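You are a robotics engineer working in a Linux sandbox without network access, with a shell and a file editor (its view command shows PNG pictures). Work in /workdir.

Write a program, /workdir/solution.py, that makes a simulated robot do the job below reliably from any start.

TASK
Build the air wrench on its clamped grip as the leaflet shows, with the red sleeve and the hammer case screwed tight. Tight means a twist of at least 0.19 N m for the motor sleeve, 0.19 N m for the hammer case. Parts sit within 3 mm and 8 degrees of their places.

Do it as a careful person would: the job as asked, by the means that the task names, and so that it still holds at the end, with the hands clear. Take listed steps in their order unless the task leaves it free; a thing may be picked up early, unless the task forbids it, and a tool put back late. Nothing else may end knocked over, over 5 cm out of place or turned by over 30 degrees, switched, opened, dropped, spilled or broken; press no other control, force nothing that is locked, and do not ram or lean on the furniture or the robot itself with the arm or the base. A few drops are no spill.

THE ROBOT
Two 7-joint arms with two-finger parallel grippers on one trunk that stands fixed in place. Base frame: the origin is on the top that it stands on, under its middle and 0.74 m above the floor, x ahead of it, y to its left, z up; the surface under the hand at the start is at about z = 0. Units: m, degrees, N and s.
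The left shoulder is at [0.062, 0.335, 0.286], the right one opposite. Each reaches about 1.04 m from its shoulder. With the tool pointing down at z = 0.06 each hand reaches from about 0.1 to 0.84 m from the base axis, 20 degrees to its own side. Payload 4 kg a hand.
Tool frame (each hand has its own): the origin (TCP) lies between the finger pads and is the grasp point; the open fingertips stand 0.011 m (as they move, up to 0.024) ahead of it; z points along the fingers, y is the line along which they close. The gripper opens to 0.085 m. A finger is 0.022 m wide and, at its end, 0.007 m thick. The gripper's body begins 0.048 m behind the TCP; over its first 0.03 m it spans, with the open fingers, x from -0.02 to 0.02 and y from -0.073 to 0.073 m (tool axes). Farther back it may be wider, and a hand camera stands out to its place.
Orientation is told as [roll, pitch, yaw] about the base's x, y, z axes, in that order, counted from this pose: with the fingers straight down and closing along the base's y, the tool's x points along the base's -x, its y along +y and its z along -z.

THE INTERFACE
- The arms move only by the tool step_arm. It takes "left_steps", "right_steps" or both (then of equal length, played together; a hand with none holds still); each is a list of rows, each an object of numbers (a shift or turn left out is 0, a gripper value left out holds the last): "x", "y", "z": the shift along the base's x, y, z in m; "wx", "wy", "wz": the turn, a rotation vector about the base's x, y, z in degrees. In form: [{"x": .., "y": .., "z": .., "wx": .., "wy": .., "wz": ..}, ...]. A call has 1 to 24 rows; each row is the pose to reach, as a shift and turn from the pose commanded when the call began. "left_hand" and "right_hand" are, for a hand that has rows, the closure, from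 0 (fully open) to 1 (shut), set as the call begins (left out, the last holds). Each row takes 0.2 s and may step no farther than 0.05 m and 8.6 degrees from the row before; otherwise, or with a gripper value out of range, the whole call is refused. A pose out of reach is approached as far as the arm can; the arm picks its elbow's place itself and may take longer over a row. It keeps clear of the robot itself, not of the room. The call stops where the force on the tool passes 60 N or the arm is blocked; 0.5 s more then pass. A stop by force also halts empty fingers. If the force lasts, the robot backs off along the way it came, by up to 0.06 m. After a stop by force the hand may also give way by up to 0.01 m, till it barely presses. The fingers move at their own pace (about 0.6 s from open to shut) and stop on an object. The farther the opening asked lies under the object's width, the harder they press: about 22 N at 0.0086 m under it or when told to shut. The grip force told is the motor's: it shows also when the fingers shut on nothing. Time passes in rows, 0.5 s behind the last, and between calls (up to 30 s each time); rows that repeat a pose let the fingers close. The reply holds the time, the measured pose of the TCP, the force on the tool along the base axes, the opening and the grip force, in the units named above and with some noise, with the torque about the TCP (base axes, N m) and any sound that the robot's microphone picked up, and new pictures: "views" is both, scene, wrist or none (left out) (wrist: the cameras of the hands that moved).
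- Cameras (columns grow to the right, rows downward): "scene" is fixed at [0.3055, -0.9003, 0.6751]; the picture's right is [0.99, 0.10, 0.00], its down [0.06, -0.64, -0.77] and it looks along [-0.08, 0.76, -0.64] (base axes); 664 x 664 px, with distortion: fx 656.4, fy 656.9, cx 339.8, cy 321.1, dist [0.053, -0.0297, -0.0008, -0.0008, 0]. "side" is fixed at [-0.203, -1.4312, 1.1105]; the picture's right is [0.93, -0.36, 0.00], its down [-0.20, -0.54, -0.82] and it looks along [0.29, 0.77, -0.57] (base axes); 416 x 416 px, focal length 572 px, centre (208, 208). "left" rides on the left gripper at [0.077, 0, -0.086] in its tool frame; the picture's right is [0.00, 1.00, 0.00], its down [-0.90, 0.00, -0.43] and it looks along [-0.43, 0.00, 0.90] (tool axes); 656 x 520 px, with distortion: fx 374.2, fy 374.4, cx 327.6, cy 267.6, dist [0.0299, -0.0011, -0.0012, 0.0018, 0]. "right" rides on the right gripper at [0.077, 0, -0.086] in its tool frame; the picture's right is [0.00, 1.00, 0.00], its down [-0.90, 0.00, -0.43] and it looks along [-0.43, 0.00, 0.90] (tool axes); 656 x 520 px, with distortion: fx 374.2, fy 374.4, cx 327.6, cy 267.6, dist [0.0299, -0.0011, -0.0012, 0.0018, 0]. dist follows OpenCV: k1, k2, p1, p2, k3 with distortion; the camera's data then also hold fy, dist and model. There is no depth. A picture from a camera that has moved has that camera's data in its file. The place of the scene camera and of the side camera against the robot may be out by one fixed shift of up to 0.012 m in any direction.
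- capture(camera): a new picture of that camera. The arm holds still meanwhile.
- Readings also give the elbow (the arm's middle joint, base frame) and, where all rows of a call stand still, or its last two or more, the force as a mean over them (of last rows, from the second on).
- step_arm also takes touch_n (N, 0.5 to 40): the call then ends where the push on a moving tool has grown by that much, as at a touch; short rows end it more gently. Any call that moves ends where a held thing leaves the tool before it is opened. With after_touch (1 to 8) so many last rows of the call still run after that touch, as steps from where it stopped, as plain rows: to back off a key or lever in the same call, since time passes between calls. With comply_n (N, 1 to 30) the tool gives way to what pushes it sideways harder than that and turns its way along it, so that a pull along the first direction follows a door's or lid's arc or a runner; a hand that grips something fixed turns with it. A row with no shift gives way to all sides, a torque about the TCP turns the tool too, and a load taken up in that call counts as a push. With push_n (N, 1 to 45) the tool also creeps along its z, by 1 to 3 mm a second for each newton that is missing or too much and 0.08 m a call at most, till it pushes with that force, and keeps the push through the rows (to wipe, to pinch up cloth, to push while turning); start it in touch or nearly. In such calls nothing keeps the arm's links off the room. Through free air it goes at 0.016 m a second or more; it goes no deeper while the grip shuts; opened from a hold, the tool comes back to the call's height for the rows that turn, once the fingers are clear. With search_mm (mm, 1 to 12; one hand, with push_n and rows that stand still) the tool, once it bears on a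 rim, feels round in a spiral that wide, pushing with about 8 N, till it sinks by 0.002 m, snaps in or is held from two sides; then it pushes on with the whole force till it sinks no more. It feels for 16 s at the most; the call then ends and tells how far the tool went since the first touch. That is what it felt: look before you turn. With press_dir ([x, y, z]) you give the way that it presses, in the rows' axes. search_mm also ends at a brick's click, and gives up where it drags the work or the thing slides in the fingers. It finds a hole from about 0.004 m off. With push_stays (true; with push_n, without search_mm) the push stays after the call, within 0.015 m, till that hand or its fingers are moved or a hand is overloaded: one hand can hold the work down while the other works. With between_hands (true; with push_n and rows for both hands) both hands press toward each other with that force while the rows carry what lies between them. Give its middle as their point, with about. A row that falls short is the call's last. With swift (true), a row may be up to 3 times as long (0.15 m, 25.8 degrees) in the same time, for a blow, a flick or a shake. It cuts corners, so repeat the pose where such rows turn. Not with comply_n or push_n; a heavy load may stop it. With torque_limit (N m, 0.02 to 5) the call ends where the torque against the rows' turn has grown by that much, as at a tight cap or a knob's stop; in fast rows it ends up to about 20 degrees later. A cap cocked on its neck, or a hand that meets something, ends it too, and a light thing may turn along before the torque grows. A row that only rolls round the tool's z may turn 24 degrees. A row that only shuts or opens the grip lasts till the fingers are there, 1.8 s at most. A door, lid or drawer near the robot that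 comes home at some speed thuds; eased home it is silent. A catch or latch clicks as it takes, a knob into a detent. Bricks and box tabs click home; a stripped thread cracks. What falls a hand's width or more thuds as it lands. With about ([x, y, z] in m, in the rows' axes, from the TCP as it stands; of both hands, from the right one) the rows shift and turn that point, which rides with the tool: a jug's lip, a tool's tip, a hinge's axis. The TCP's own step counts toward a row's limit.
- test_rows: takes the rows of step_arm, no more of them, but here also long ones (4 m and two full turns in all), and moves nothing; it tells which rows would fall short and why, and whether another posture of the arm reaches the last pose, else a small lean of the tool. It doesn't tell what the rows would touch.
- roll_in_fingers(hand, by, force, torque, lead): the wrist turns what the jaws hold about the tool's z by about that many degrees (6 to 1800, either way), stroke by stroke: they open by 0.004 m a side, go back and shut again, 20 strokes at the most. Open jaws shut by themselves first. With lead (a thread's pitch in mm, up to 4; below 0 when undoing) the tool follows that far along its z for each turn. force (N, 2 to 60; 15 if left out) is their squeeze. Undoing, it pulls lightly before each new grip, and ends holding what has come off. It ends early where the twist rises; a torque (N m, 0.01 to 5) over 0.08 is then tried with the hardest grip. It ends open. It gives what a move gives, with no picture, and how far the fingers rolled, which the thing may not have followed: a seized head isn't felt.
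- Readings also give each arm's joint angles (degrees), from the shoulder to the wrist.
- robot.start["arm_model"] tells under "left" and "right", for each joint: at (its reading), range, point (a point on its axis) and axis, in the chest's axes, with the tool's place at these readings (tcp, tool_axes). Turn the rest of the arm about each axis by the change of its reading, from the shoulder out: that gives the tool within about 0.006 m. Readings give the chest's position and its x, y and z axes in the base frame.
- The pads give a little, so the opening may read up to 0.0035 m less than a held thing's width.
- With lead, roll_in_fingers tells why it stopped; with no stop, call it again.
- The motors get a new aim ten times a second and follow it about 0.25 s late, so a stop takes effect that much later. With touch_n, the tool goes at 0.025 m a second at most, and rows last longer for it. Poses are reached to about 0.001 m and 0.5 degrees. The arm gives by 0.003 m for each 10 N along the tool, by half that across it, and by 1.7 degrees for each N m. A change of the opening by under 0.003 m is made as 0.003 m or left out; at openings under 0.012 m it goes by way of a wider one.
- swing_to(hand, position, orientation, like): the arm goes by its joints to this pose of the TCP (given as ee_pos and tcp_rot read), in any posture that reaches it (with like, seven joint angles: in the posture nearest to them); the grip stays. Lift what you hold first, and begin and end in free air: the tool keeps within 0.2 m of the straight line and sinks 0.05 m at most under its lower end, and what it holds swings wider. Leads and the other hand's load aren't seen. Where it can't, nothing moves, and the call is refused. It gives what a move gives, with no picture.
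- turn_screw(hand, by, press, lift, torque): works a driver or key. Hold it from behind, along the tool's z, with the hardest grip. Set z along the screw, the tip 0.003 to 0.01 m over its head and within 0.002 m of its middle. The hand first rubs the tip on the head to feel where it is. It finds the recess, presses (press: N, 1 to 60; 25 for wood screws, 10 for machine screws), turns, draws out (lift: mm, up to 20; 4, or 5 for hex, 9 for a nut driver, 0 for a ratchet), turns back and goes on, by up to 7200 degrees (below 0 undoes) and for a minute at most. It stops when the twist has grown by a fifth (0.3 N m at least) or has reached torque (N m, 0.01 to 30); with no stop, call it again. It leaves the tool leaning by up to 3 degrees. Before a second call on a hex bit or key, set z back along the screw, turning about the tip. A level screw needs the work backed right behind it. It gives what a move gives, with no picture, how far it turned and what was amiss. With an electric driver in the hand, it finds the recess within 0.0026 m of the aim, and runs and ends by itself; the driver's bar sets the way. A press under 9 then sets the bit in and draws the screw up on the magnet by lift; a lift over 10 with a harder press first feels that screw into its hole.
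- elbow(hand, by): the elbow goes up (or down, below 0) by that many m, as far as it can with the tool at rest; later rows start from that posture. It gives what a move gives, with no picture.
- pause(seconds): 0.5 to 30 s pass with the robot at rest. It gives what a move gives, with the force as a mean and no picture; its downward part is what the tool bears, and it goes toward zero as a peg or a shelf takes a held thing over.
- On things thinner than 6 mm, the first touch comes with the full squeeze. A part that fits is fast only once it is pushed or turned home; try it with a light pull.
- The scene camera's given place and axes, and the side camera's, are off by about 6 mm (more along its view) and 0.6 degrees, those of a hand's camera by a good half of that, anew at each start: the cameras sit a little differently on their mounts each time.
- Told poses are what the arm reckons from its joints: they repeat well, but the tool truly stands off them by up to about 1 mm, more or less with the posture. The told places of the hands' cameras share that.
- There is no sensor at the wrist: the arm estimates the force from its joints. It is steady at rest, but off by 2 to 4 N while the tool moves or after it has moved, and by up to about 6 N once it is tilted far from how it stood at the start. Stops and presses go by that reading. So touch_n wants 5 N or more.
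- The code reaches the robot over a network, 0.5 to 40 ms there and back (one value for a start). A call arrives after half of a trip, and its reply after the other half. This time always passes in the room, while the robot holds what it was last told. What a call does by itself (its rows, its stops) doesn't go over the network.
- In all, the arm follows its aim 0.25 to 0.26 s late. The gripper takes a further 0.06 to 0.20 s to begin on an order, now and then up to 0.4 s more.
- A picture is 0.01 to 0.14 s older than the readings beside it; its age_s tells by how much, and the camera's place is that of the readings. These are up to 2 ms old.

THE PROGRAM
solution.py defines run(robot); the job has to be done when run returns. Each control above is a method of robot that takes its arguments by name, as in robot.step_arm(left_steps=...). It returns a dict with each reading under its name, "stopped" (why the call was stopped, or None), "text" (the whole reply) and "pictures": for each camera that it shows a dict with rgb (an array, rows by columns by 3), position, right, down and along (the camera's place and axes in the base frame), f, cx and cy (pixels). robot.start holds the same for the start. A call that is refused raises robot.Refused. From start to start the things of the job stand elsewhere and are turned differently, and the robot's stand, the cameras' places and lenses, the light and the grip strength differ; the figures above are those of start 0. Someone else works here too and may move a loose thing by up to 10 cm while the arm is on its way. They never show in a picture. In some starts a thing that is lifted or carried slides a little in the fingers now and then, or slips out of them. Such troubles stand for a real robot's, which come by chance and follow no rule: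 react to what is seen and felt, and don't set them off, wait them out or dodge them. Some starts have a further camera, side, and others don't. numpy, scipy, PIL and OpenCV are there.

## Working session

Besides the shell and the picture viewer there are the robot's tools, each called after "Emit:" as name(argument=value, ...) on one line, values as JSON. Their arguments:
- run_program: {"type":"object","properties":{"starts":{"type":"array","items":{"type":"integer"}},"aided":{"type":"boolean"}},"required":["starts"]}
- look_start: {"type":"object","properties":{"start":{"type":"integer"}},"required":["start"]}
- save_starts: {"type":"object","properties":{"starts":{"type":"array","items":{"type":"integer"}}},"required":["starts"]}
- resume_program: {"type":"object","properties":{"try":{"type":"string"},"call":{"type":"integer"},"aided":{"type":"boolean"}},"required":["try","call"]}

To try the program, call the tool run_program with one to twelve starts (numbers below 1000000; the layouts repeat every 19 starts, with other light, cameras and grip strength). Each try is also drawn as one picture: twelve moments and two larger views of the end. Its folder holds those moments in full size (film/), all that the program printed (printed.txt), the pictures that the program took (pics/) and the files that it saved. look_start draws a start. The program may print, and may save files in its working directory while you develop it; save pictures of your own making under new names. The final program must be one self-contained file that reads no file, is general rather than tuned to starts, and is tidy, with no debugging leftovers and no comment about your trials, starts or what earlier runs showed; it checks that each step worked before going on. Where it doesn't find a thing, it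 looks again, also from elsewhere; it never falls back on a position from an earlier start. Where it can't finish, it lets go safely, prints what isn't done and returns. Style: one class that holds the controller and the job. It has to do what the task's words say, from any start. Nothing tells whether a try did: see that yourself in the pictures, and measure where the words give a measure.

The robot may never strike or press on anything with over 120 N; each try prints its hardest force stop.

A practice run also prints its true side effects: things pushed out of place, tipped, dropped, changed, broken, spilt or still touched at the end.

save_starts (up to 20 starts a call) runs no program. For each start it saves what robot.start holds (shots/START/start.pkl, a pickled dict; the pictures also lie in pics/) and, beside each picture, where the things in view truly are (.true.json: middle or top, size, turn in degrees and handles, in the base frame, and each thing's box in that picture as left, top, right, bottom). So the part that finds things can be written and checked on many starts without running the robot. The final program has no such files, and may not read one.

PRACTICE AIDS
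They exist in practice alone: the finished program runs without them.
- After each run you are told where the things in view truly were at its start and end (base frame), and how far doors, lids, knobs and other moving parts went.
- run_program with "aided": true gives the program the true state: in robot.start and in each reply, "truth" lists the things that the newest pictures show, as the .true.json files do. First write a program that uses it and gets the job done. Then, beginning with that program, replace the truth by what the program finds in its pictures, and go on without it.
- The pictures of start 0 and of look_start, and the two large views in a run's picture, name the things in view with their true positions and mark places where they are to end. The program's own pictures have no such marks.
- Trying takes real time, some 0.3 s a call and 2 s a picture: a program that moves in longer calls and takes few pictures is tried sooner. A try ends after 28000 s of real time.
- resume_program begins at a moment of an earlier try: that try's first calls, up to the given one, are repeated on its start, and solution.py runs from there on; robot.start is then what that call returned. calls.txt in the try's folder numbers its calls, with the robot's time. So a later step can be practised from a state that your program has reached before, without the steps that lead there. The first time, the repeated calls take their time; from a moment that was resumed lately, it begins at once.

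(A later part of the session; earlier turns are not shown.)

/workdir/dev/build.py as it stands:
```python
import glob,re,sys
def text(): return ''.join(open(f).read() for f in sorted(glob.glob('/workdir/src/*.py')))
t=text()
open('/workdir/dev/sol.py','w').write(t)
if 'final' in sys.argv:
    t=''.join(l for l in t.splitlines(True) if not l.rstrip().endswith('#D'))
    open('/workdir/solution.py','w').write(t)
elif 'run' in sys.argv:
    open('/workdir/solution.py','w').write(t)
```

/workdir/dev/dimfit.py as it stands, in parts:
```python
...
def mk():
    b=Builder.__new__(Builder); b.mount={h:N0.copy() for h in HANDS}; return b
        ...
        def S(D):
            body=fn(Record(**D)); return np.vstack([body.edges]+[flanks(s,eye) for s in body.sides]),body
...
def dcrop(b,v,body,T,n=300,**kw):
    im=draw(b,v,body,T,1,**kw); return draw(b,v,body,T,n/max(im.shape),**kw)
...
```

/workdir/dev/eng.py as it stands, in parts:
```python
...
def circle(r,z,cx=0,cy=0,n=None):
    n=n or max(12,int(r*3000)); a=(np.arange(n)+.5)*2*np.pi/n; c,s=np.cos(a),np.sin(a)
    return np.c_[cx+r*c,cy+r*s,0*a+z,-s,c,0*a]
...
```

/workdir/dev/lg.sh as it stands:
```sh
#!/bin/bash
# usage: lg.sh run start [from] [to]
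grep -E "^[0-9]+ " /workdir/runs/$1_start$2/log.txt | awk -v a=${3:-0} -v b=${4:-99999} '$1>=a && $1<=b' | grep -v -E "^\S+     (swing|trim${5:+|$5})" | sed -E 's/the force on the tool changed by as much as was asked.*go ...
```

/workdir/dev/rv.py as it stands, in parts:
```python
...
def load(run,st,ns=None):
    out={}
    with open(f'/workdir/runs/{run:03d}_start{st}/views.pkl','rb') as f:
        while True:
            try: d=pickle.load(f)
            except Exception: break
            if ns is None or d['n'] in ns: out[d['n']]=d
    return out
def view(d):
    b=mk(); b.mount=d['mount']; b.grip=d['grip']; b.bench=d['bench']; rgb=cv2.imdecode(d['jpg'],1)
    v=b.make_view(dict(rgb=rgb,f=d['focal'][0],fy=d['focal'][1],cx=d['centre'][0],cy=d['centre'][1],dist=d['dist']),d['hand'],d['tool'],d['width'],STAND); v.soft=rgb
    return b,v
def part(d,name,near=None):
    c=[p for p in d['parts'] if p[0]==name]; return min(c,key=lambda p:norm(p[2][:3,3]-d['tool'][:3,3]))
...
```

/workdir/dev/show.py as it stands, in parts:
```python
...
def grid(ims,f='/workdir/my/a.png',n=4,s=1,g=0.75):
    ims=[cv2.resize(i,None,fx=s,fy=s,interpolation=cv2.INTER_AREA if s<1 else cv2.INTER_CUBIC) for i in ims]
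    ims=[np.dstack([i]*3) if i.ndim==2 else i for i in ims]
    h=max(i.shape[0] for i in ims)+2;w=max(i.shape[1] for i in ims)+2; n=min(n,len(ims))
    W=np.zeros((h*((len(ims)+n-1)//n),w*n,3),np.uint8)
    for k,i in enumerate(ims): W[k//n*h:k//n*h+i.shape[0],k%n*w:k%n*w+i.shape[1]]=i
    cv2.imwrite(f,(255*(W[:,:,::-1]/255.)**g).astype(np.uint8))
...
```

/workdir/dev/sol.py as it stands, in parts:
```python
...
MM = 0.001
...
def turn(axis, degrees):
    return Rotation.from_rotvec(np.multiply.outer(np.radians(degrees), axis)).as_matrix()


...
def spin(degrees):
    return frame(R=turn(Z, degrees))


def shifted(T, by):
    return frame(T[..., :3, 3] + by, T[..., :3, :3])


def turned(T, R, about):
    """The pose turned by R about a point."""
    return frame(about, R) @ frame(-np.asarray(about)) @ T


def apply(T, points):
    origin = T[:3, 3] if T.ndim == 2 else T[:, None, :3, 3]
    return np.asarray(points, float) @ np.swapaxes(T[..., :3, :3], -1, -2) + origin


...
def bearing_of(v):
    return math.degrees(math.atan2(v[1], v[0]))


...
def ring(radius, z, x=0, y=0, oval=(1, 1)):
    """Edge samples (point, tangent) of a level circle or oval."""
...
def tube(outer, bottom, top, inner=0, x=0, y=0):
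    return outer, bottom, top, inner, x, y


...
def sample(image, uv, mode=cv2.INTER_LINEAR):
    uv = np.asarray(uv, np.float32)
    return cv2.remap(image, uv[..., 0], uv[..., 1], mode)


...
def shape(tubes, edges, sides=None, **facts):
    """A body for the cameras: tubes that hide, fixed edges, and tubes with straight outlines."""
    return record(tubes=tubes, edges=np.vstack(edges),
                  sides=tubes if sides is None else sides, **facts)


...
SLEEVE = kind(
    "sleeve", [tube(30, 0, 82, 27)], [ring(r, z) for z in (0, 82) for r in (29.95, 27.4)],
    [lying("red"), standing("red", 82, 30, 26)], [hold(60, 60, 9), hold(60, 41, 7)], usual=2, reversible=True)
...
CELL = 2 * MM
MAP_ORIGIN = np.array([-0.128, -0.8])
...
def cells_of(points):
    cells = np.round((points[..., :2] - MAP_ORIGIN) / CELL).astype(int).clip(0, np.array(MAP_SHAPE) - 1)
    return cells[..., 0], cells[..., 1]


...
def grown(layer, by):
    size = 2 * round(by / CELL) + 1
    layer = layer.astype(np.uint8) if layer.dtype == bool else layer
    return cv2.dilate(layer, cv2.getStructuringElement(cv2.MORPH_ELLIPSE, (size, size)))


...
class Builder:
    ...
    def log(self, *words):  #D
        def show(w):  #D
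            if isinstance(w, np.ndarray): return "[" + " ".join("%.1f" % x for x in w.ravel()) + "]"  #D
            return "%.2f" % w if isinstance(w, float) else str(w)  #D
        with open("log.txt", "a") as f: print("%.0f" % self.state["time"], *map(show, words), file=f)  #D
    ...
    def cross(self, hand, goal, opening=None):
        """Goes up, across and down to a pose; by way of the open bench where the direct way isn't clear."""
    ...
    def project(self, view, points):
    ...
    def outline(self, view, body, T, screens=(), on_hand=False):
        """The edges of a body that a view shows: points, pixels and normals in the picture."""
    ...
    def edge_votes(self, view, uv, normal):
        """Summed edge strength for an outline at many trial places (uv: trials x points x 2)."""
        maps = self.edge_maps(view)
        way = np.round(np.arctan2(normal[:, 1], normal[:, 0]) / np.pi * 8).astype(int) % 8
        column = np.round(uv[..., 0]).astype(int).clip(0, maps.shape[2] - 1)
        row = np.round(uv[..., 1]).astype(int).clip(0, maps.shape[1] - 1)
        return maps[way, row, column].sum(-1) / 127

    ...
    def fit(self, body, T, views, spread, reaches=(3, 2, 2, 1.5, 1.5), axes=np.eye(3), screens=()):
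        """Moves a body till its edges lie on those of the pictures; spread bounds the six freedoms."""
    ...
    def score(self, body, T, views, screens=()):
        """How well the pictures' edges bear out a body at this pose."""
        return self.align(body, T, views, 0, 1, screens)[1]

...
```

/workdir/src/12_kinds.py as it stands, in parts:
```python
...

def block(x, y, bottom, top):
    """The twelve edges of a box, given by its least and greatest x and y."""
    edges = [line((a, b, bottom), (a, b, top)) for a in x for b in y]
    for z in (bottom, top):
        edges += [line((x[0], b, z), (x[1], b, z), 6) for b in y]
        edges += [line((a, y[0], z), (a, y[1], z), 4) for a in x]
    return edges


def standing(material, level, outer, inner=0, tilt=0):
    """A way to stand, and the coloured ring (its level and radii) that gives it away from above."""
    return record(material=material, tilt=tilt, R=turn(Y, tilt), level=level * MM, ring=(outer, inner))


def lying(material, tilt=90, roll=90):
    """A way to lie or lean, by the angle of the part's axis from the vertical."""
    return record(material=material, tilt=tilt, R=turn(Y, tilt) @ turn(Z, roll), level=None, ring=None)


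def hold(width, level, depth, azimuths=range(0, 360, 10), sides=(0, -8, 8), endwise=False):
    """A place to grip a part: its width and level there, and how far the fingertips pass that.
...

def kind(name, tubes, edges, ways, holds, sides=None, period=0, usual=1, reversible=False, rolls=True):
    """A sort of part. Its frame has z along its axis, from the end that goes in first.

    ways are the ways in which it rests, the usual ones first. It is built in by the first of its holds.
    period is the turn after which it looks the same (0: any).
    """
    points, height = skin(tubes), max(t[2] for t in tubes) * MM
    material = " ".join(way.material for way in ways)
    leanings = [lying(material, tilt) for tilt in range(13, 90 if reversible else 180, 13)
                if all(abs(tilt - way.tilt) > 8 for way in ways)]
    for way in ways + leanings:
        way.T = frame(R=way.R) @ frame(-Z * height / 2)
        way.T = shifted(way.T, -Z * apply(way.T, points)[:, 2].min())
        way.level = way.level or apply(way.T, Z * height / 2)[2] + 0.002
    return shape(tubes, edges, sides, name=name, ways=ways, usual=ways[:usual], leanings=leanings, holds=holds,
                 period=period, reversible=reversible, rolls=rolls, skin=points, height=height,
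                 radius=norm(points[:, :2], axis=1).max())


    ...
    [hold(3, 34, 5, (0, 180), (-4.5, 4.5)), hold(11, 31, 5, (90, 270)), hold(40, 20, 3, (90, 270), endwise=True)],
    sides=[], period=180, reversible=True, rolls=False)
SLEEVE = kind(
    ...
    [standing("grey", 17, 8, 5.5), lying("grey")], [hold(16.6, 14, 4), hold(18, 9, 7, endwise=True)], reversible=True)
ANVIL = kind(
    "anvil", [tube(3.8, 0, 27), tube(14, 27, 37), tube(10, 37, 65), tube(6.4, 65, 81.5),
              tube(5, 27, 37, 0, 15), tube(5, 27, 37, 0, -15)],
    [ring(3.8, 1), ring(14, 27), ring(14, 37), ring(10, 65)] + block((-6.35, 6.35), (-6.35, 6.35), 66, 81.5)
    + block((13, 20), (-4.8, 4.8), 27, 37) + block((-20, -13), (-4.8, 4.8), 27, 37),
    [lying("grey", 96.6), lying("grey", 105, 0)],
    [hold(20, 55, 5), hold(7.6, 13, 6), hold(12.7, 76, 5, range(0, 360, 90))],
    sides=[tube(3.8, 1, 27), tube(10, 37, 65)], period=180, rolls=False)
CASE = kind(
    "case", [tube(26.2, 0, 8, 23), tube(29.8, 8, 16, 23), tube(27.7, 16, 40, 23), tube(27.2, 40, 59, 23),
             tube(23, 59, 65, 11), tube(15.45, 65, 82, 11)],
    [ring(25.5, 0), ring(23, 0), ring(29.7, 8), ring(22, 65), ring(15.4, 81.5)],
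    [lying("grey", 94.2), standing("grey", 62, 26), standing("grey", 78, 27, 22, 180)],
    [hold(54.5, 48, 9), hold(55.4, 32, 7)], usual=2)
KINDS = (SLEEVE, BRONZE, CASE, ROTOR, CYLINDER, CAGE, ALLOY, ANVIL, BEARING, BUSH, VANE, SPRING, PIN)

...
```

View /workdir/my/a.png

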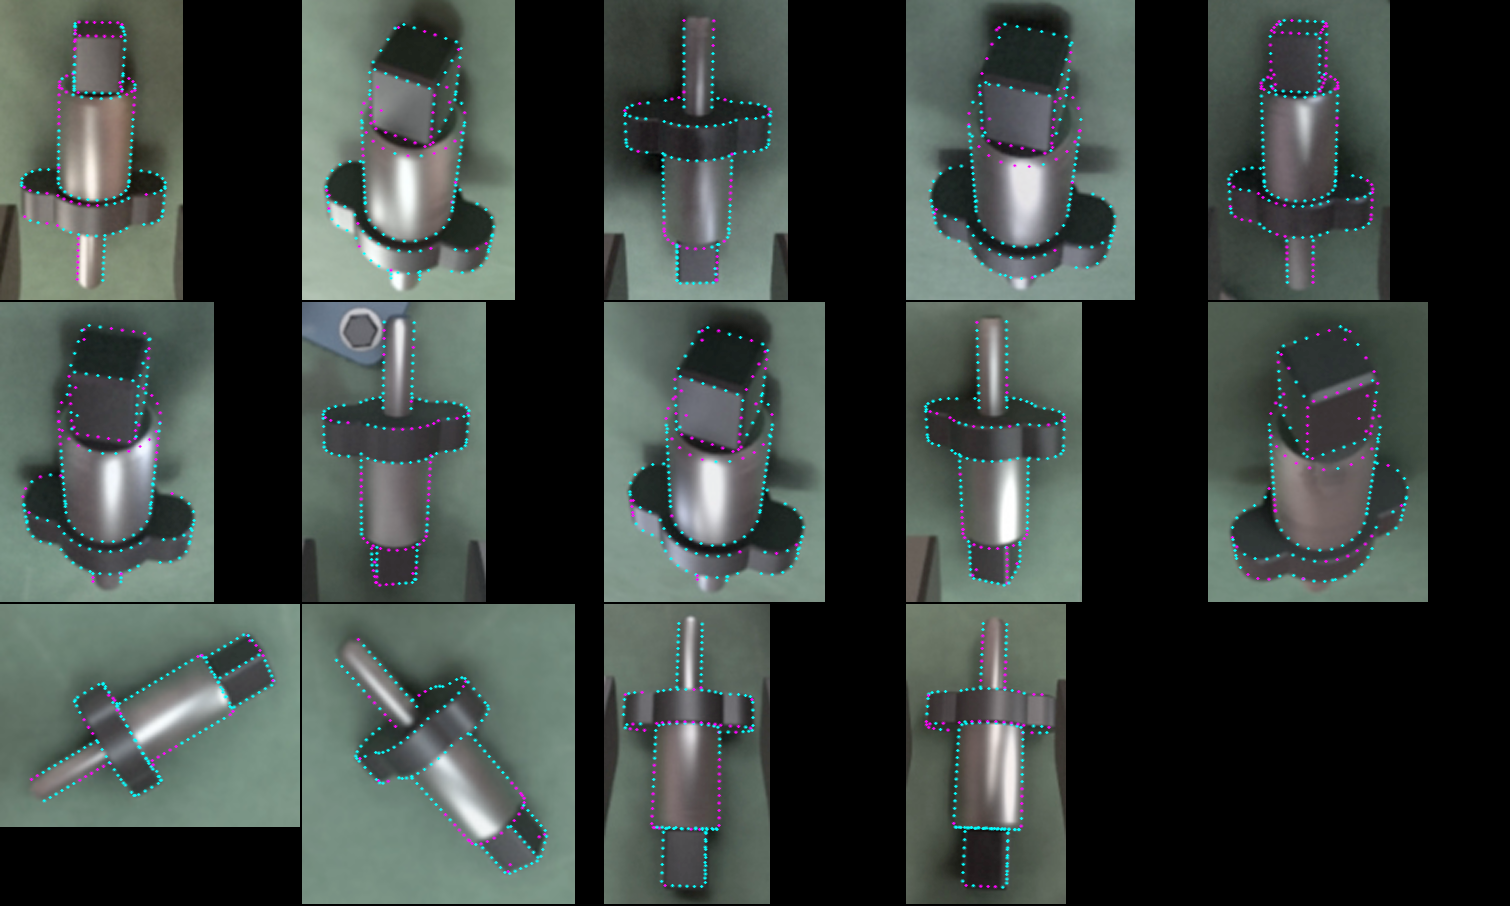

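```bash
cd /workdir; python3 - <<'E'
import re
p='src/12_kinds.py'; s=open(p).read()
a=s.index('ANVIL = kind('); b=s.index('KINDS = ')
s=s[:a]+'''ANVIL = kind(
    "anvil", [tube(3.9, 0, 27.3), tube(10, 37, 66.4), tube(6.8, 27.3, 37, 0, 13.6), tube(6.8, 27.3, 37, 0, -13.6),
              tube(12.7, 27.3, 37), tube(6.3, 66.4, 81.4)],
    [ring(3.3, 1), ring(10, 37), ring(10, 66.4)] + lugs(27.3) + lugs(37) + block((-6.1, 6.1), (-6.1, 6.1), 66.4, 81.4),
    [lying("grey", 96.4), lying("grey", 104, 0), standing("grey", 37, 12, 0, 180)],
    [hold(20, 55, 5), hold(7.8, 13, 6), hold(12.7, 76, 5, range(0, 360, 90))],
    sides=slice(4), period=180, rolls=False)
CASE = kind(
    "case", [tube(26.1, 0, 7.9, 24), tube(29.8, 7.9, 13, 24), tube(27.45, 20, 53, 24), tube(15.6, 63.9, 81.3, 10.5),
             tube(28.6, 13, 20, 24), tube(26, 53, 57.5, 10.5), tube(24.1, 57.5, 60.7, 10.5), tube(15.6, 60.7, 64, 10.5)],
    [ring(24.15, 0), ring(29.8, 7.9), ring(24.1, 60.7), ring(15.6, 63.9), ring(15.55, 80), ring(13, 81.3),
     ring(10.55, 80.5)],
    [lying("grey", 94.2), standing("grey", 62, 26), standing("grey", 78, 27, 22, 180)],
    [hold(54.7, 46, 9), hold(55, 32, 7)], sides=slice(4), usual=2)
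'''+s[b:]
s=s.replace('''def block(x, y, bottom, top):''','''def lugs(z):
    """The outline of the anvil's hub with its two round lugs."""
    hub, lug = ring(12.7, z), ring(6.8, z, 13.6)
    lug = lug[lug[:, 0] > 0.0126]
    return [hub[abs(hub[:, 0]) < 0.0102], lug, lug * [-1, 1, 1, -1, 1, 1]]


def block(x, y, bottom, top):''')
s=s.replace('def kind(name, tubes, edges, ways, holds, sides=None,','def kind(name, tubes, edges, ways, holds, sides=slice(None),').replace('return shape(tubes, edges, sides, name=name','return shape(tubes, edges, tubes[sides], name=name').replace('sides=[], period=180, reversible=True, rolls=False','sides=slice(0), period=180, reversible=True, rolls=False')
open(p,'w').write(s)
E
python3 dev/build.py; cd dev; cat > t2.py <<'E'
from rv import *
import time
ims=[]
for st,n in ((0,80),(12,86),(18,79),(13,80),(17,78),(1,103),(0,81),(12,87),(18,80),(13,81),(17,79),(13,83)):
    d=load(11,st,[n])[n]; b,v=view(d); T0=d['tool']@d['held'][1]; ax=d['tool'][:3,:3]; t=time.time(); res=[]
    piv=apply(T0,[0,0,.055])
    for roll in range(-30,31,10):
      for deg in range(-24,25,4):
        for sl in (0,4,8):
            T=shifted(turned(T0@spin(roll),turn(ax[:,1],deg),piv),-Z*sl*MM)
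            # slide across the axis
            side=np.cross(ax[:,1],T[:3,2])
            P,uv,nn=b.outline(v,ANVIL,T); m=P.mean(0); sh=np.arange(-6,6.1,.4)[:,None]*side*MM
            sc=b.edge_votes(v,uv+(b.project(v,m+sh)-b.project(v,m))[:,None],nn)/(len(uv)+10); res.append((sc.max(),shifted(T,sh[sc.argmax()])))
    res.sort(key=lambda r:-r[0]); out=[]
    for s,T in res[:6]:
        T,_=b.fit(ANVIL,T,[v],[.002,.0003,.002,3,3,3],axes=ax); out.append((b.score(ANVIL,T,[v]),T))
    out.sort(key=lambda r:-r[0]); G=d['grip'][d['hand']]
    print(st,n,'%.1fs'%(time.time()-t))
    for s,T in out[:3]: print('   %.2f tip'%s,(inv(G)@T)[:3,3]/MM,'lean',np.degrees((inv(G)@T)[:2,2]),'roll %.0f'%bearing_of((inv(G)@T)[:3,0]))
    ims.append(dcrop(b,v,ANVIL,out[0][1],380,pad=25))
grid(ims,n=6)
E
python3 t2.py
```

```text
0 80 0.5s
   0.32 tip [ -1.66   0.03 169.02] lean [-0.92 -0.01] roll -99
   0.30 tip [ -7.52  -0.91 169.01] lean [3.14 0.62] roll -99
   0.28 tip [ -1.01   0.14 173.06] lean [-0.37 -0.05] roll -99
12 86 0.5s
   0.39 tip [ -1.99   0.06 168.58] lean [-1.11  0.23] roll -100
   0.35 tip [ -1.98   0.09 171.28] lean [-0.2   0.23] roll -98
   0.34 tip [  2.94   0.22 169.6 ] lean [-4.35  0.1 ] roll -99
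18 79 0.5s
   0.45 tip [ -0.94  -0.92 177.66] lean [3.36 1.06] roll -89
   0.42 tip [ -2.52  -0.78 177.75] lean [4.81 0.97] roll -89
   0.41 tip [  4.11  -0.6  177.36] lean [-2.75  0.87] roll -89
13 80 0.4s
   0.33 tip [ -1.05  -0.28 172.41] lean [0.04 0.34] roll -100
   0.32 tip [ -1.45  -0.48 170.07] lean [-0.03  0.23] roll -92
   0.32 tip [ -1.62  -0.37 170.21] lean [0.22 0.06] roll -99
17 78 0.5s
   0.38 tip [ -2.04  -0.17 177.21] lean [3.9  0.53] roll -88
   0.37 tip [ -4.83  -0.16 177.27] lean [6.31 0.4 ] roll -87
   0.36 tip [  3.2   -0.1  176.68] lean [-2.5   0.81] roll -91
1 103 0.5s
   0.36 tip [ -1.82   0.21 170.22] lean [ 0.14 -0.27] roll -99
   0.36 tip [  3.46   0.27 173.1 ] lean [-3.56 -0.21] roll -101
   0.36 tip [  3.36   0.29 170.33] lean [-4.12 -0.37] roll -100
0 81 0.4s
   0.36 tip [ 12.19   2.48 148.31] lean [-16.13  -2.93] roll -107
   0.32 tip [ 17.67   3.47 152.3 ] lean [-19.47  -3.48] roll -107
   0.30 tip [ 11.71   2.36 149.94] lean [-15.17  -2.62] roll -101
12 87 0.4s
   0.39 tip [ 10.78   0.16 148.27] lean [-13.33   0.04] roll -100
   0.35 tip [ 16.37   0.28 149.82] lean [-17.37  -0.03] roll -99
   0.35 tip [ 15.71   0.29 151.13] lean [-16.51  -0.04] roll -98
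18 80 0.4s
   0.47 tip [-13.26  -1.5  152.18] lean [10.93  0.46] roll -88
   0.46 tip [-14.8   -1.43 152.4 ] lean [11.88  0.41] roll -88
   0.45 tip [-16.09  -1.37 153.19] lean [14.66  0.4 ] roll -88
13 81 0.4s
   0.36 tip [ -5.67  -1.29 148.7 ] lean [4.53 0.81] roll -92
   0.33 tip [ -5.43  -1.18 147.61] lean [3.59 0.56] roll -99
   0.29 tip [ -6.01  -1.36 141.08] lean [1.47 0.39] roll -90
17 79 0.6s
   0.44 tip [ -7.24  -1.35 150.33] lean [7.91 0.67] roll -88
   0.43 tip [ -4.57  -1.09 149.73] lean [4.55 0.58] roll -90
   0.39 tip [ -4.01  -0.41 149.65] lean [4.36 0.36] roll -94
13 83 0.5s
   0.36 tip [ -4.23  -2.09 131.64] lean [6.01 1.36] roll -91
   0.33 tip [ -4.41  -2.13 122.05] lean [1.67 0.43] roll -87
   0.32 tip [  0.56  -1.04 129.84] lean [1.46 0.43] roll -91
```

View /workdir/my/a.png

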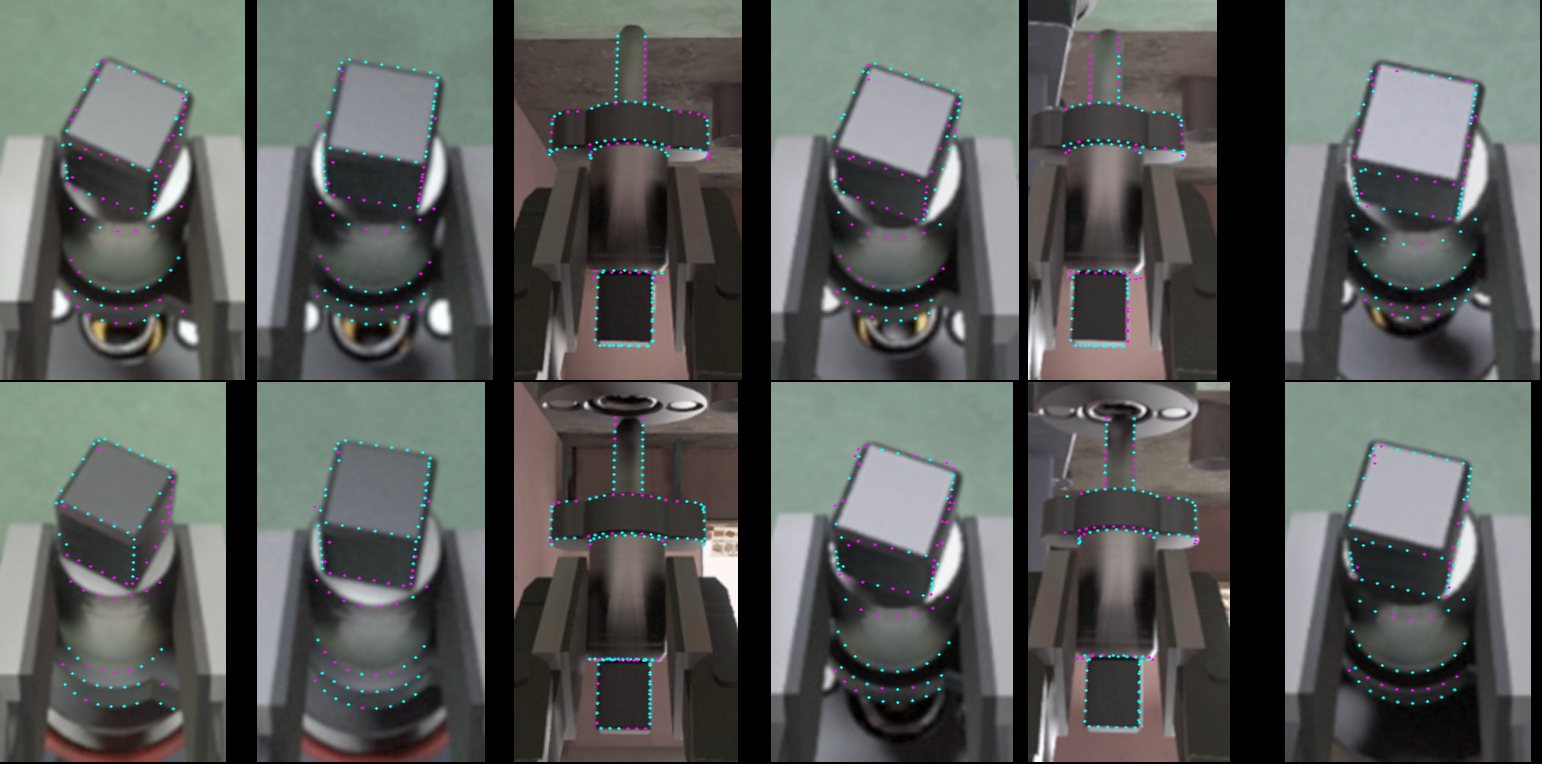

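```bash
cd /workdir; awk '$1>=850 && $1<=878' runs/011_start13/log.txt | cut -c1-420 | head -30; grep -A12 "^874 STOP" runs/011_start13/log.txt | head -14 | cut -c1-200;  awk '$1>=595 && $1<=640' runs/011_start1/log.txt | grep -E "^[0-9]" | cut -c1-220; python3 -c "
import pickle; d=pickle.load(open('shots/0/start.pkl','rb')); print(d['arm_model']['right']['range'])"; cat runs/011_start*/log.txt | grep -E "^[0-9]+     swing" | awk '{e=$NF; if(e>20)c++; else if(e>10) b++; else a++} END{print a,b,c}'; grep -c REFUSED runs/011_start*/log.txt
```

```text
850     look 84
850   check 0.31 -1.00 else 0.28 4.00
850 PICK case 94.20 [608.9 -447.5 27.8] right 54.50 [270.0 -55.0 8.0] 13.72 67.50 [180.0 0.0 40.4]
858     swing left 126.30 7.40 [5.2 -5.4 2.9 110.5 0.3 75.1 -2.2] 3.02
867     swing right 174.60 9.40 [1.8 68.9 -0.4 37.7 26.4 103.0 -138.1] 0.43
868     look 85
868   seen case 0.24 [-1.5 -1.4 0.0] [0.0 -0.0 -0.0]
870     trim [1.0 0.2] [-0.0 -0.2 0.2]
870     trim [-0.9 -0.6] [-0.1 -0.1 0.1]
871     trim [-0.5 0.6] [-0.1 -0.1 0.1]
874 STOP right  [7.9 -3.0 13.5] [620.2 -446.5 54.7] -0.36, 0.22, 0.24]
874 MISHAP the right arm was held up
876 STOP right  [-8.2 2.8 -12.8] [612.0 -443.7 81.9]  44.4]
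876 MISHAP the right arm was held up
878 PICK case 94.20 [607.5 -449.0 27.8] right 54.50 [90.0 90.0 0.0] 7.67 67.50 [260.0 40.0 27.8]
874 STOP right  [7.9 -3.0 13.5] [620.2 -446.5 54.7] -0.36, 0.22, 0.24]
right_gripper_width: 0.0677
right_finger_force: 0.1
right_joint angles: [1.5, 72.5, 0.4, 38.7, 25.1, 97.3, -141.0]
right_elbow: [0.4609, -0.3251, 0.412]
right joints allow a turn about the tool's z of: [40.0, -330.0]
the right wrist leant on something, up to 27 N
chest position: [-0.0001, -0.0, 0.2858]
chest axes: [[1.0, 0.0, 0.0008], [0.0, 1.0, -0.0002], [-0.0008, 0.0002, 1.0]]
874 MISHAP the right arm was held up
876 STOP right  [-8.2 2.8 -12.8] [612.0 -443.7 81.9]  44.4]
right_ft_force: [-1.5, 0.2, -1.4]
right_wrist_torque: [-0.25, 0.02, 0.04]
597   down True [0.0 -0.0 0.4] [-0.6 0.3 -0.6]
600 PICK sleeve 90.00 [260.0 140.0 29.4] right 60.00 [270.0 -50.0 0.0] 9.50 73.00 [260.0 40.0 40.4]
604     swing right 66.80 4.70 [57.9 22.1 -0.9 127.8 58.6 -15.3 -41.1] 2.14
606     look 70
606   seen sleeve 0.54 [4.6 -1.0 0.0] [0.0 -0.0 0.0]
607     trim [0.2 0.2] [-0.1 0.1 -0.2]
609   at [-0.4 -0.0 0.4] False False
610   shut 59.80 [0.0 0.1 0.2] [-0.7 -0.6 0.5]
615 REFUSED it found no way there; nothing moved [48.3 15.4 -11.1 122.8 110.4 -11.8 -92.4] [30.5 47.4 0.0 99.2 -44.9 70.7 -30.6]
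615 REFUSED it found no way there; nothing moved [48.3 15.4 -11.1 122.8 110.4 -11.8 -92.4] [39.4 31.4 -5.5 111.0 32.8 29.5 -61.5]
615 REFUSED it found no way there; nothing moved [48.3 15.4 -11.1 122.8 110.4 -11.8 -92.4] [43.9 23.4 -8.3 116.9 71.6 8.8 -76.9]
617     swing right 17.80 1.80 [47.9 19.2 -7.4 119.8 92.6 -2.2 -86.2] 2.31
618     swing right 22.60 1.80 [45.1 23.3 -6.6 116.9 70.0 8.2 -75.7] 1.72
621     swing right 37.80 2.70 [40.0 31.5 -4.9 110.9 32.2 29.5 -61.0] 0.65
625     swing right 50.60 3.80 [28.8 46.9 -1.8 95.0 -18.4 64.6 -32.5] 26.47
625 STOP right stopped (right hand): the arm was blocked (hand on something outside); the commanded pose  [65.5 -94.0 -48.8] [336.5 -60.4 60.1] 
625 MISHAP the right arm was held up
630     swing right 27.00 2.00 [30.2 47.4 -0.3 99.3 -44.7 70.5 -30.6] 0.33
631     look 71
631   held 0.12
635   down False [-0.2 0.5 -4.9] [1.6 -0.4 2.0]
638 PICK sleeve 0.00 [260.0 40.0 40.4] right 60.00 [0.0 0.0 0.0] 0.01 73.00 None
[[-175.0, 175.0], [-126.0, 126.0], [-175.0, 175.0], [2.0, 145.0], [-175.0, 175.0], [-117.0, 117.0], [-175.0, 175.0]]
1039 26 7
runs/011_start0/log.txt:1
runs/011_start1/log.txt:3
runs/011_start12/log.txt:0
runs/011_start13/log.txt:2
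runs/011_start14/log.txt:0
runs/011_start15/log.txt:1
runs/011_start16/log.txt:0
runs/011_start17/log.txt:0
runs/011_start18/log.txt:1
runs/011_start3/log.txt:0
```

```bash
cd /workdir/dev; cat > t2.py <<'E'
from rv import *
D=load(11,13,[15,85,5,6]); room,wood=D[15]['room']
im=cv2.applyColorMap((room.clip(0,.3)/.3*255).astype(np.uint8),cv2.COLORMAP_VIRIDIS)[...,::-1].copy()
for x,y in((.62,-.446),): r,c=cells_of(np.array([x,y])); cv2.circle(im,(int(c),int(r)),4,(255,0,0),-1)
T=D[85]['tool']; w=apply(T,[0,0,-.31]); r,c=cells_of(w); cv2.circle(im,(int(c),int(r)),24,(255,255,0),1); print(T,w)
sc=cv2.imread('../runs/011_start13/pics/000_scene.png')[...,::-1]
grid([sc,im[::-1,::-1],view(D[5])[1].soft,view(D[6])[1].soft],n=2,s=.8)
E
python3 t2.py
```

```text
[[-0.55 -0.7  -0.45  0.61]
 [-0.54  0.72 -0.44 -0.44]
 [ 0.63  0.   -0.77  0.11]
 [ 0.    0.    0.    1.  ]] [ 0.75 -0.31  0.35]
```

View /workdir/my/a.png

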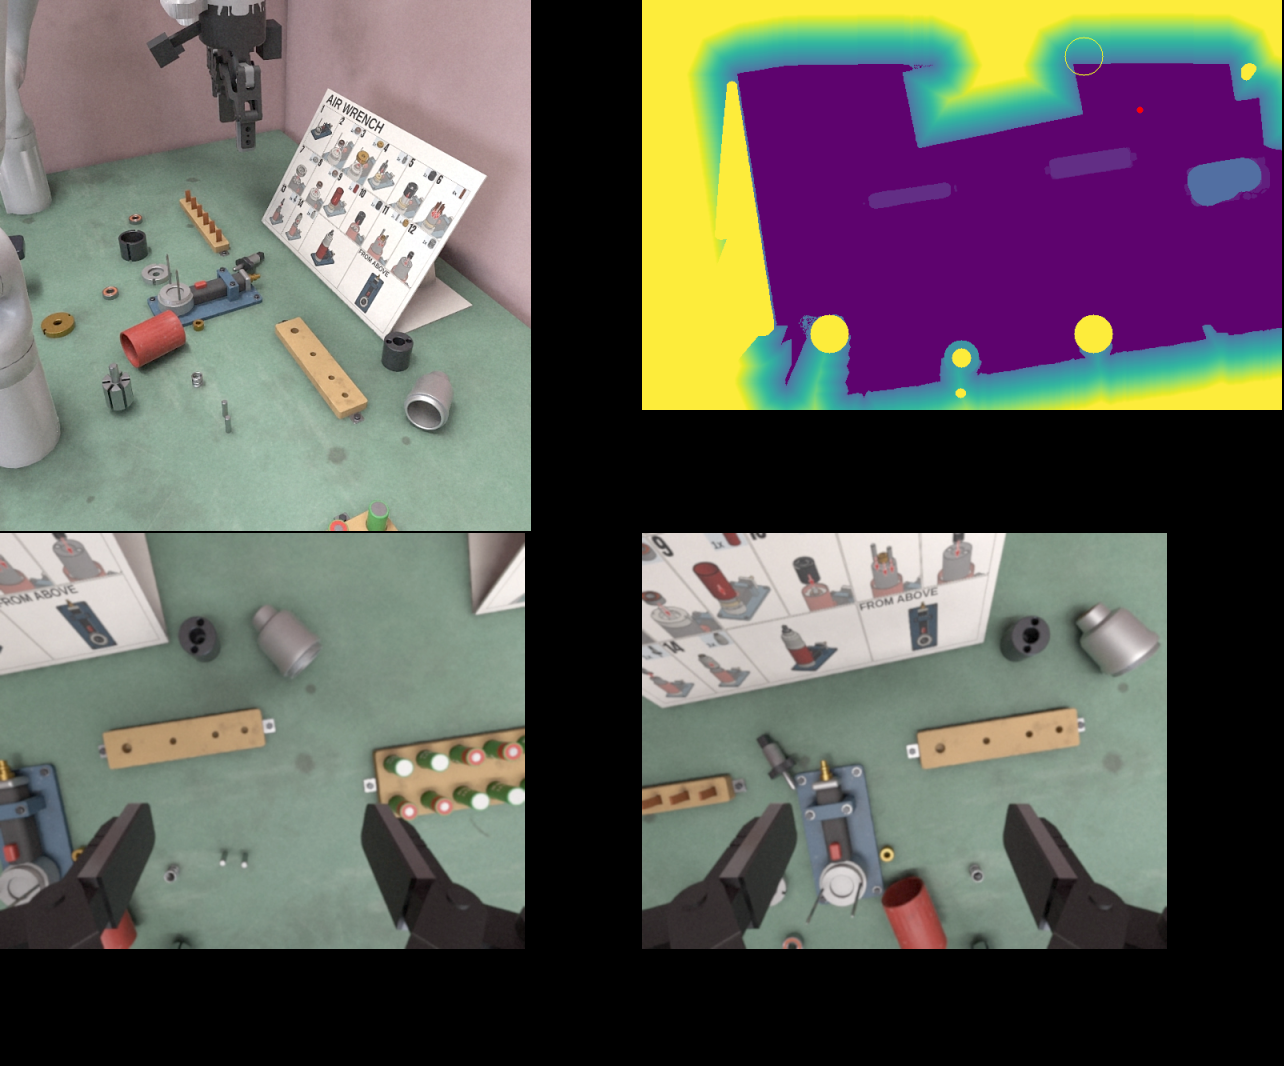

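```bash
cd /workdir/dev; for s in 0 1 3 12 13 14 15 16 17 18; do ./lg.sh 011 $s 0 1400 | awk -v s=$s '/PICK/{n=$3;p=$0} /  held/{h=$3;l=lk} /look/{lk=$3} /SLID/{$1="";$2=""; if(n!="case"&&n!="anvil")printf "%s/%s %s %s ->%s", s,l,n,h,$0; w=(n!="case"&&n!="anvil")} w&&/  (in|down) /{print "  ",$2,$3,$4,$5,$6;w=0}' ; done; for s in 0 1 3 12 13 14 15 16 17 18; do ./lg.sh 011 $s 0 1400 | awk -v s=$s '/PICK/{n=$3} /  in /{if(n!="case"&&n!="anvil"&&$4>$6+2.5)printf "%s %s %s/%s; ",s,n,$4,$6}'; done
```

```text
0/75 spring 0.18 ->  0.30 [-0.0 0.1 0.3] [0.0 -5.1 -0.0]   in False 144.05 want 143.50
12/64 sleeve 0.04 ->  0.09 [-0.1 -0.0 0.2] [-0.0 5.2 -0.0]   down False [0.5 -0.0 -6.3]
13/16 bush 0.32 ->  0.37 [-1.1 0.0 0.9] [0.0 -3.8 -0.0]   down True [0.8 -0.0] [1.7
15/22 rotor 0.28 ->  0.50 [-0.8 0.2 6.6] [0.0 0.6 -0.6]   in False 38.41 want 40.30
15/52 sleeve 0.29 ->  0.38 [-2.2 0.0 2.1] [0.0 0.2]   down True [-0.1 -0.2 -2.7]
14 vane 92.49/74.00; 18 alloy 95.92/92.50; 
```

View /workdir/my/leafz.png

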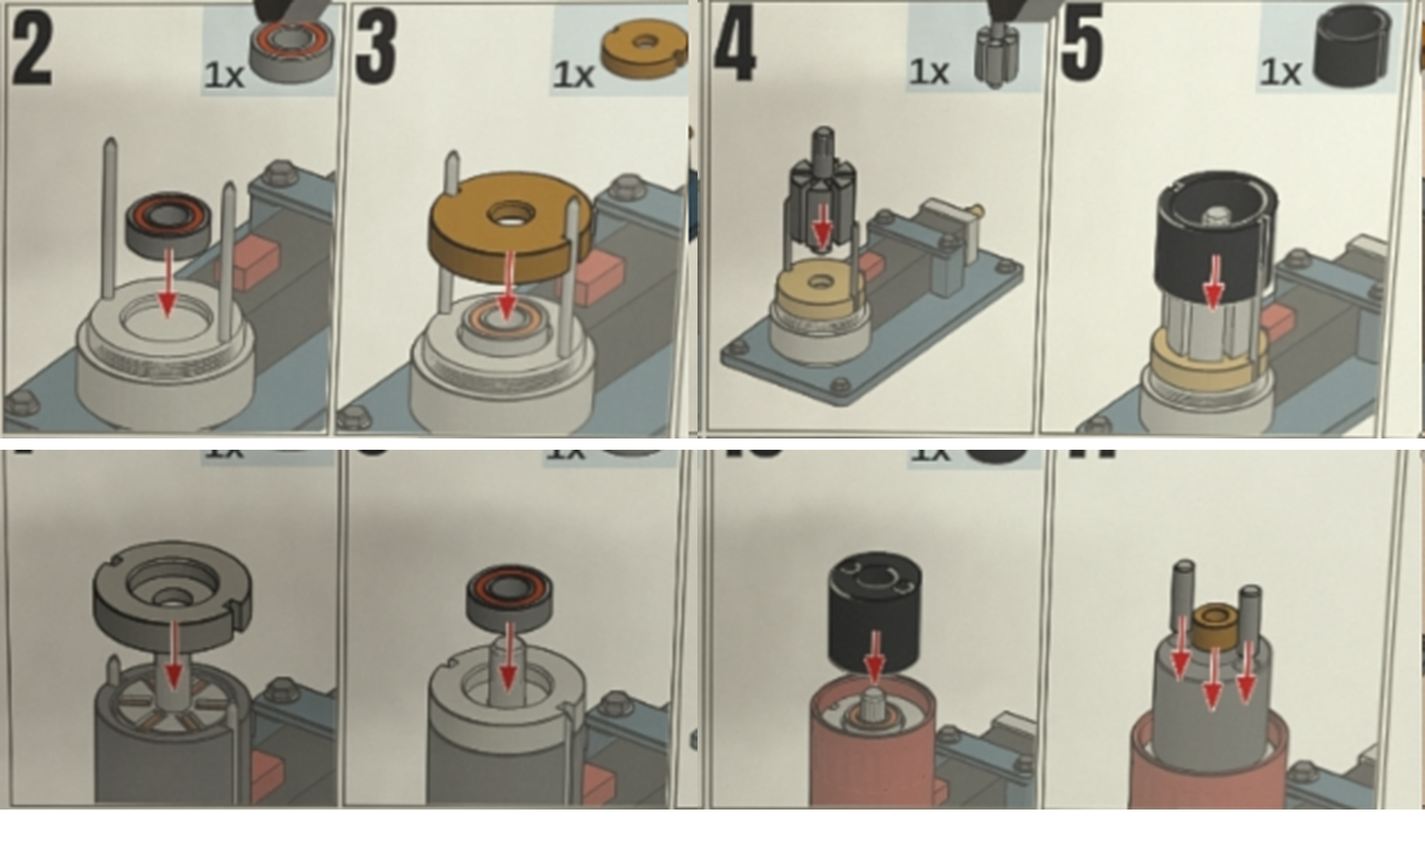

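```bash
cd /workdir; grep -h -i -E "sound|heard|microphone" runs/011_start*/log.txt | sort | uniq -c | head; grep -h -E "leant" runs/011_start*/log.txt runs/011_start*/calls.txt | sort | uniq -c | head; sed -n '/roll_in/p' runs/011_start17/calls.txt; grep -v swing_to runs/011_start17/calls.txt | awk '{print $4,$5,$6,$7}' | sort | uniq -c | sort -rn | head -5
```

```text
      1 the right wrist leant on something, up to 27 N
357 659.4 s roll_in_fingers
358 684.8 s roll_in_fingers
521 1002.2 s roll_in_fingers
522 1027.7 s roll_in_fingers
    357 step_arm   
     86 capture   
      4 roll_in_fingers   
```

```bash
cd /workdir/dev; cat > t2.py <<'E'
from rv import *
D=load(11,12,[63,64,65]); ims=[]
for n in (63,64):
    d=D[n]; b,v=view(d); T=part(d,'sleeve')[2] if n==63 else d['tool']@d['held'][1]
    im=v.soft.copy(); im[v.clear==0]//=2
    for p in b.outline(v,SLEEVE,T)[1]: cv2.circle(im,tuple(p.astype(int).tolist()),1,(0,255,255),-1)
    ims.append(im)
# rack heights
for st in (13,3,0):
    D=load(11,st,list(range(1,9))+[15]); b=mk(); b.mount=D[15]['mount']; V=[view(D[n])[1] for n in range(1,9)]; wood=D[15]['room'][1]
    n,lab=cv2.connectedComponents(wood)
    for k in range(1,n):
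        m=grown(lab==k,0.01)>0; out=[]
        pts=np.argwhere(m)*CELL+MAP_ORIGIN
        for z in np.arange(8,30,2)*MM:
            P=np.c_[pts,0*pts[:,0]+z]; S=[]
            for v in V:
                uv=b.project(v,P)[None]; ok=sample(v.clear,uv,cv2.INTER_NEAREST)[0]>0
                if ok.mean()>.97:
                    g=np.log(sample(v.soft.astype(np.float32).mean(2),uv)[0]+5); S.append((g-g.mean())/g.std())
            out.append(np.std(S,0).mean() if len(S)>1 else 0)
        print(st,pts.mean(0),len(S),np.array(out))
grid(ims,n=2)
E
python3 t2.py
```

```text
13 [0.41 0.13] 0 [0 0 0 0 0 0 0 0 0 0 0]
13 [ 0.44 -0.65] 0 [0 0 0 0 0 0 0 0 0 0 0]
13 [ 0.49 -0.32] 2 [0.17 0.16 0.14 0.12 0.11 0.11 0.12 0.13 0.15 0.17 0.18]
3 [0.36 0.28] 2 [0.3  0.28 0.27 0.25 0.26 0.28 0.31 0.33 0.35 0.37 0.39]
3 [ 0.39 -0.53] 0 [0 0 0 0 0 0 0 0 0 0 0]
3 [ 0.44 -0.17] 1 [0 0 0 0 0 0 0 0 0 0 0]
0 [0.41 0.13] 0 [0 0 0 0 0 0 0 0 0 0 0]
0 [ 0.44 -0.65] 0 [0 0 0 0 0 0 0 0 0 0 0]
0 [ 0.49 -0.32] 2 [0.15 0.13 0.11 0.1  0.1  0.11 0.13 0.15 0.17 0.19 0.21]
```

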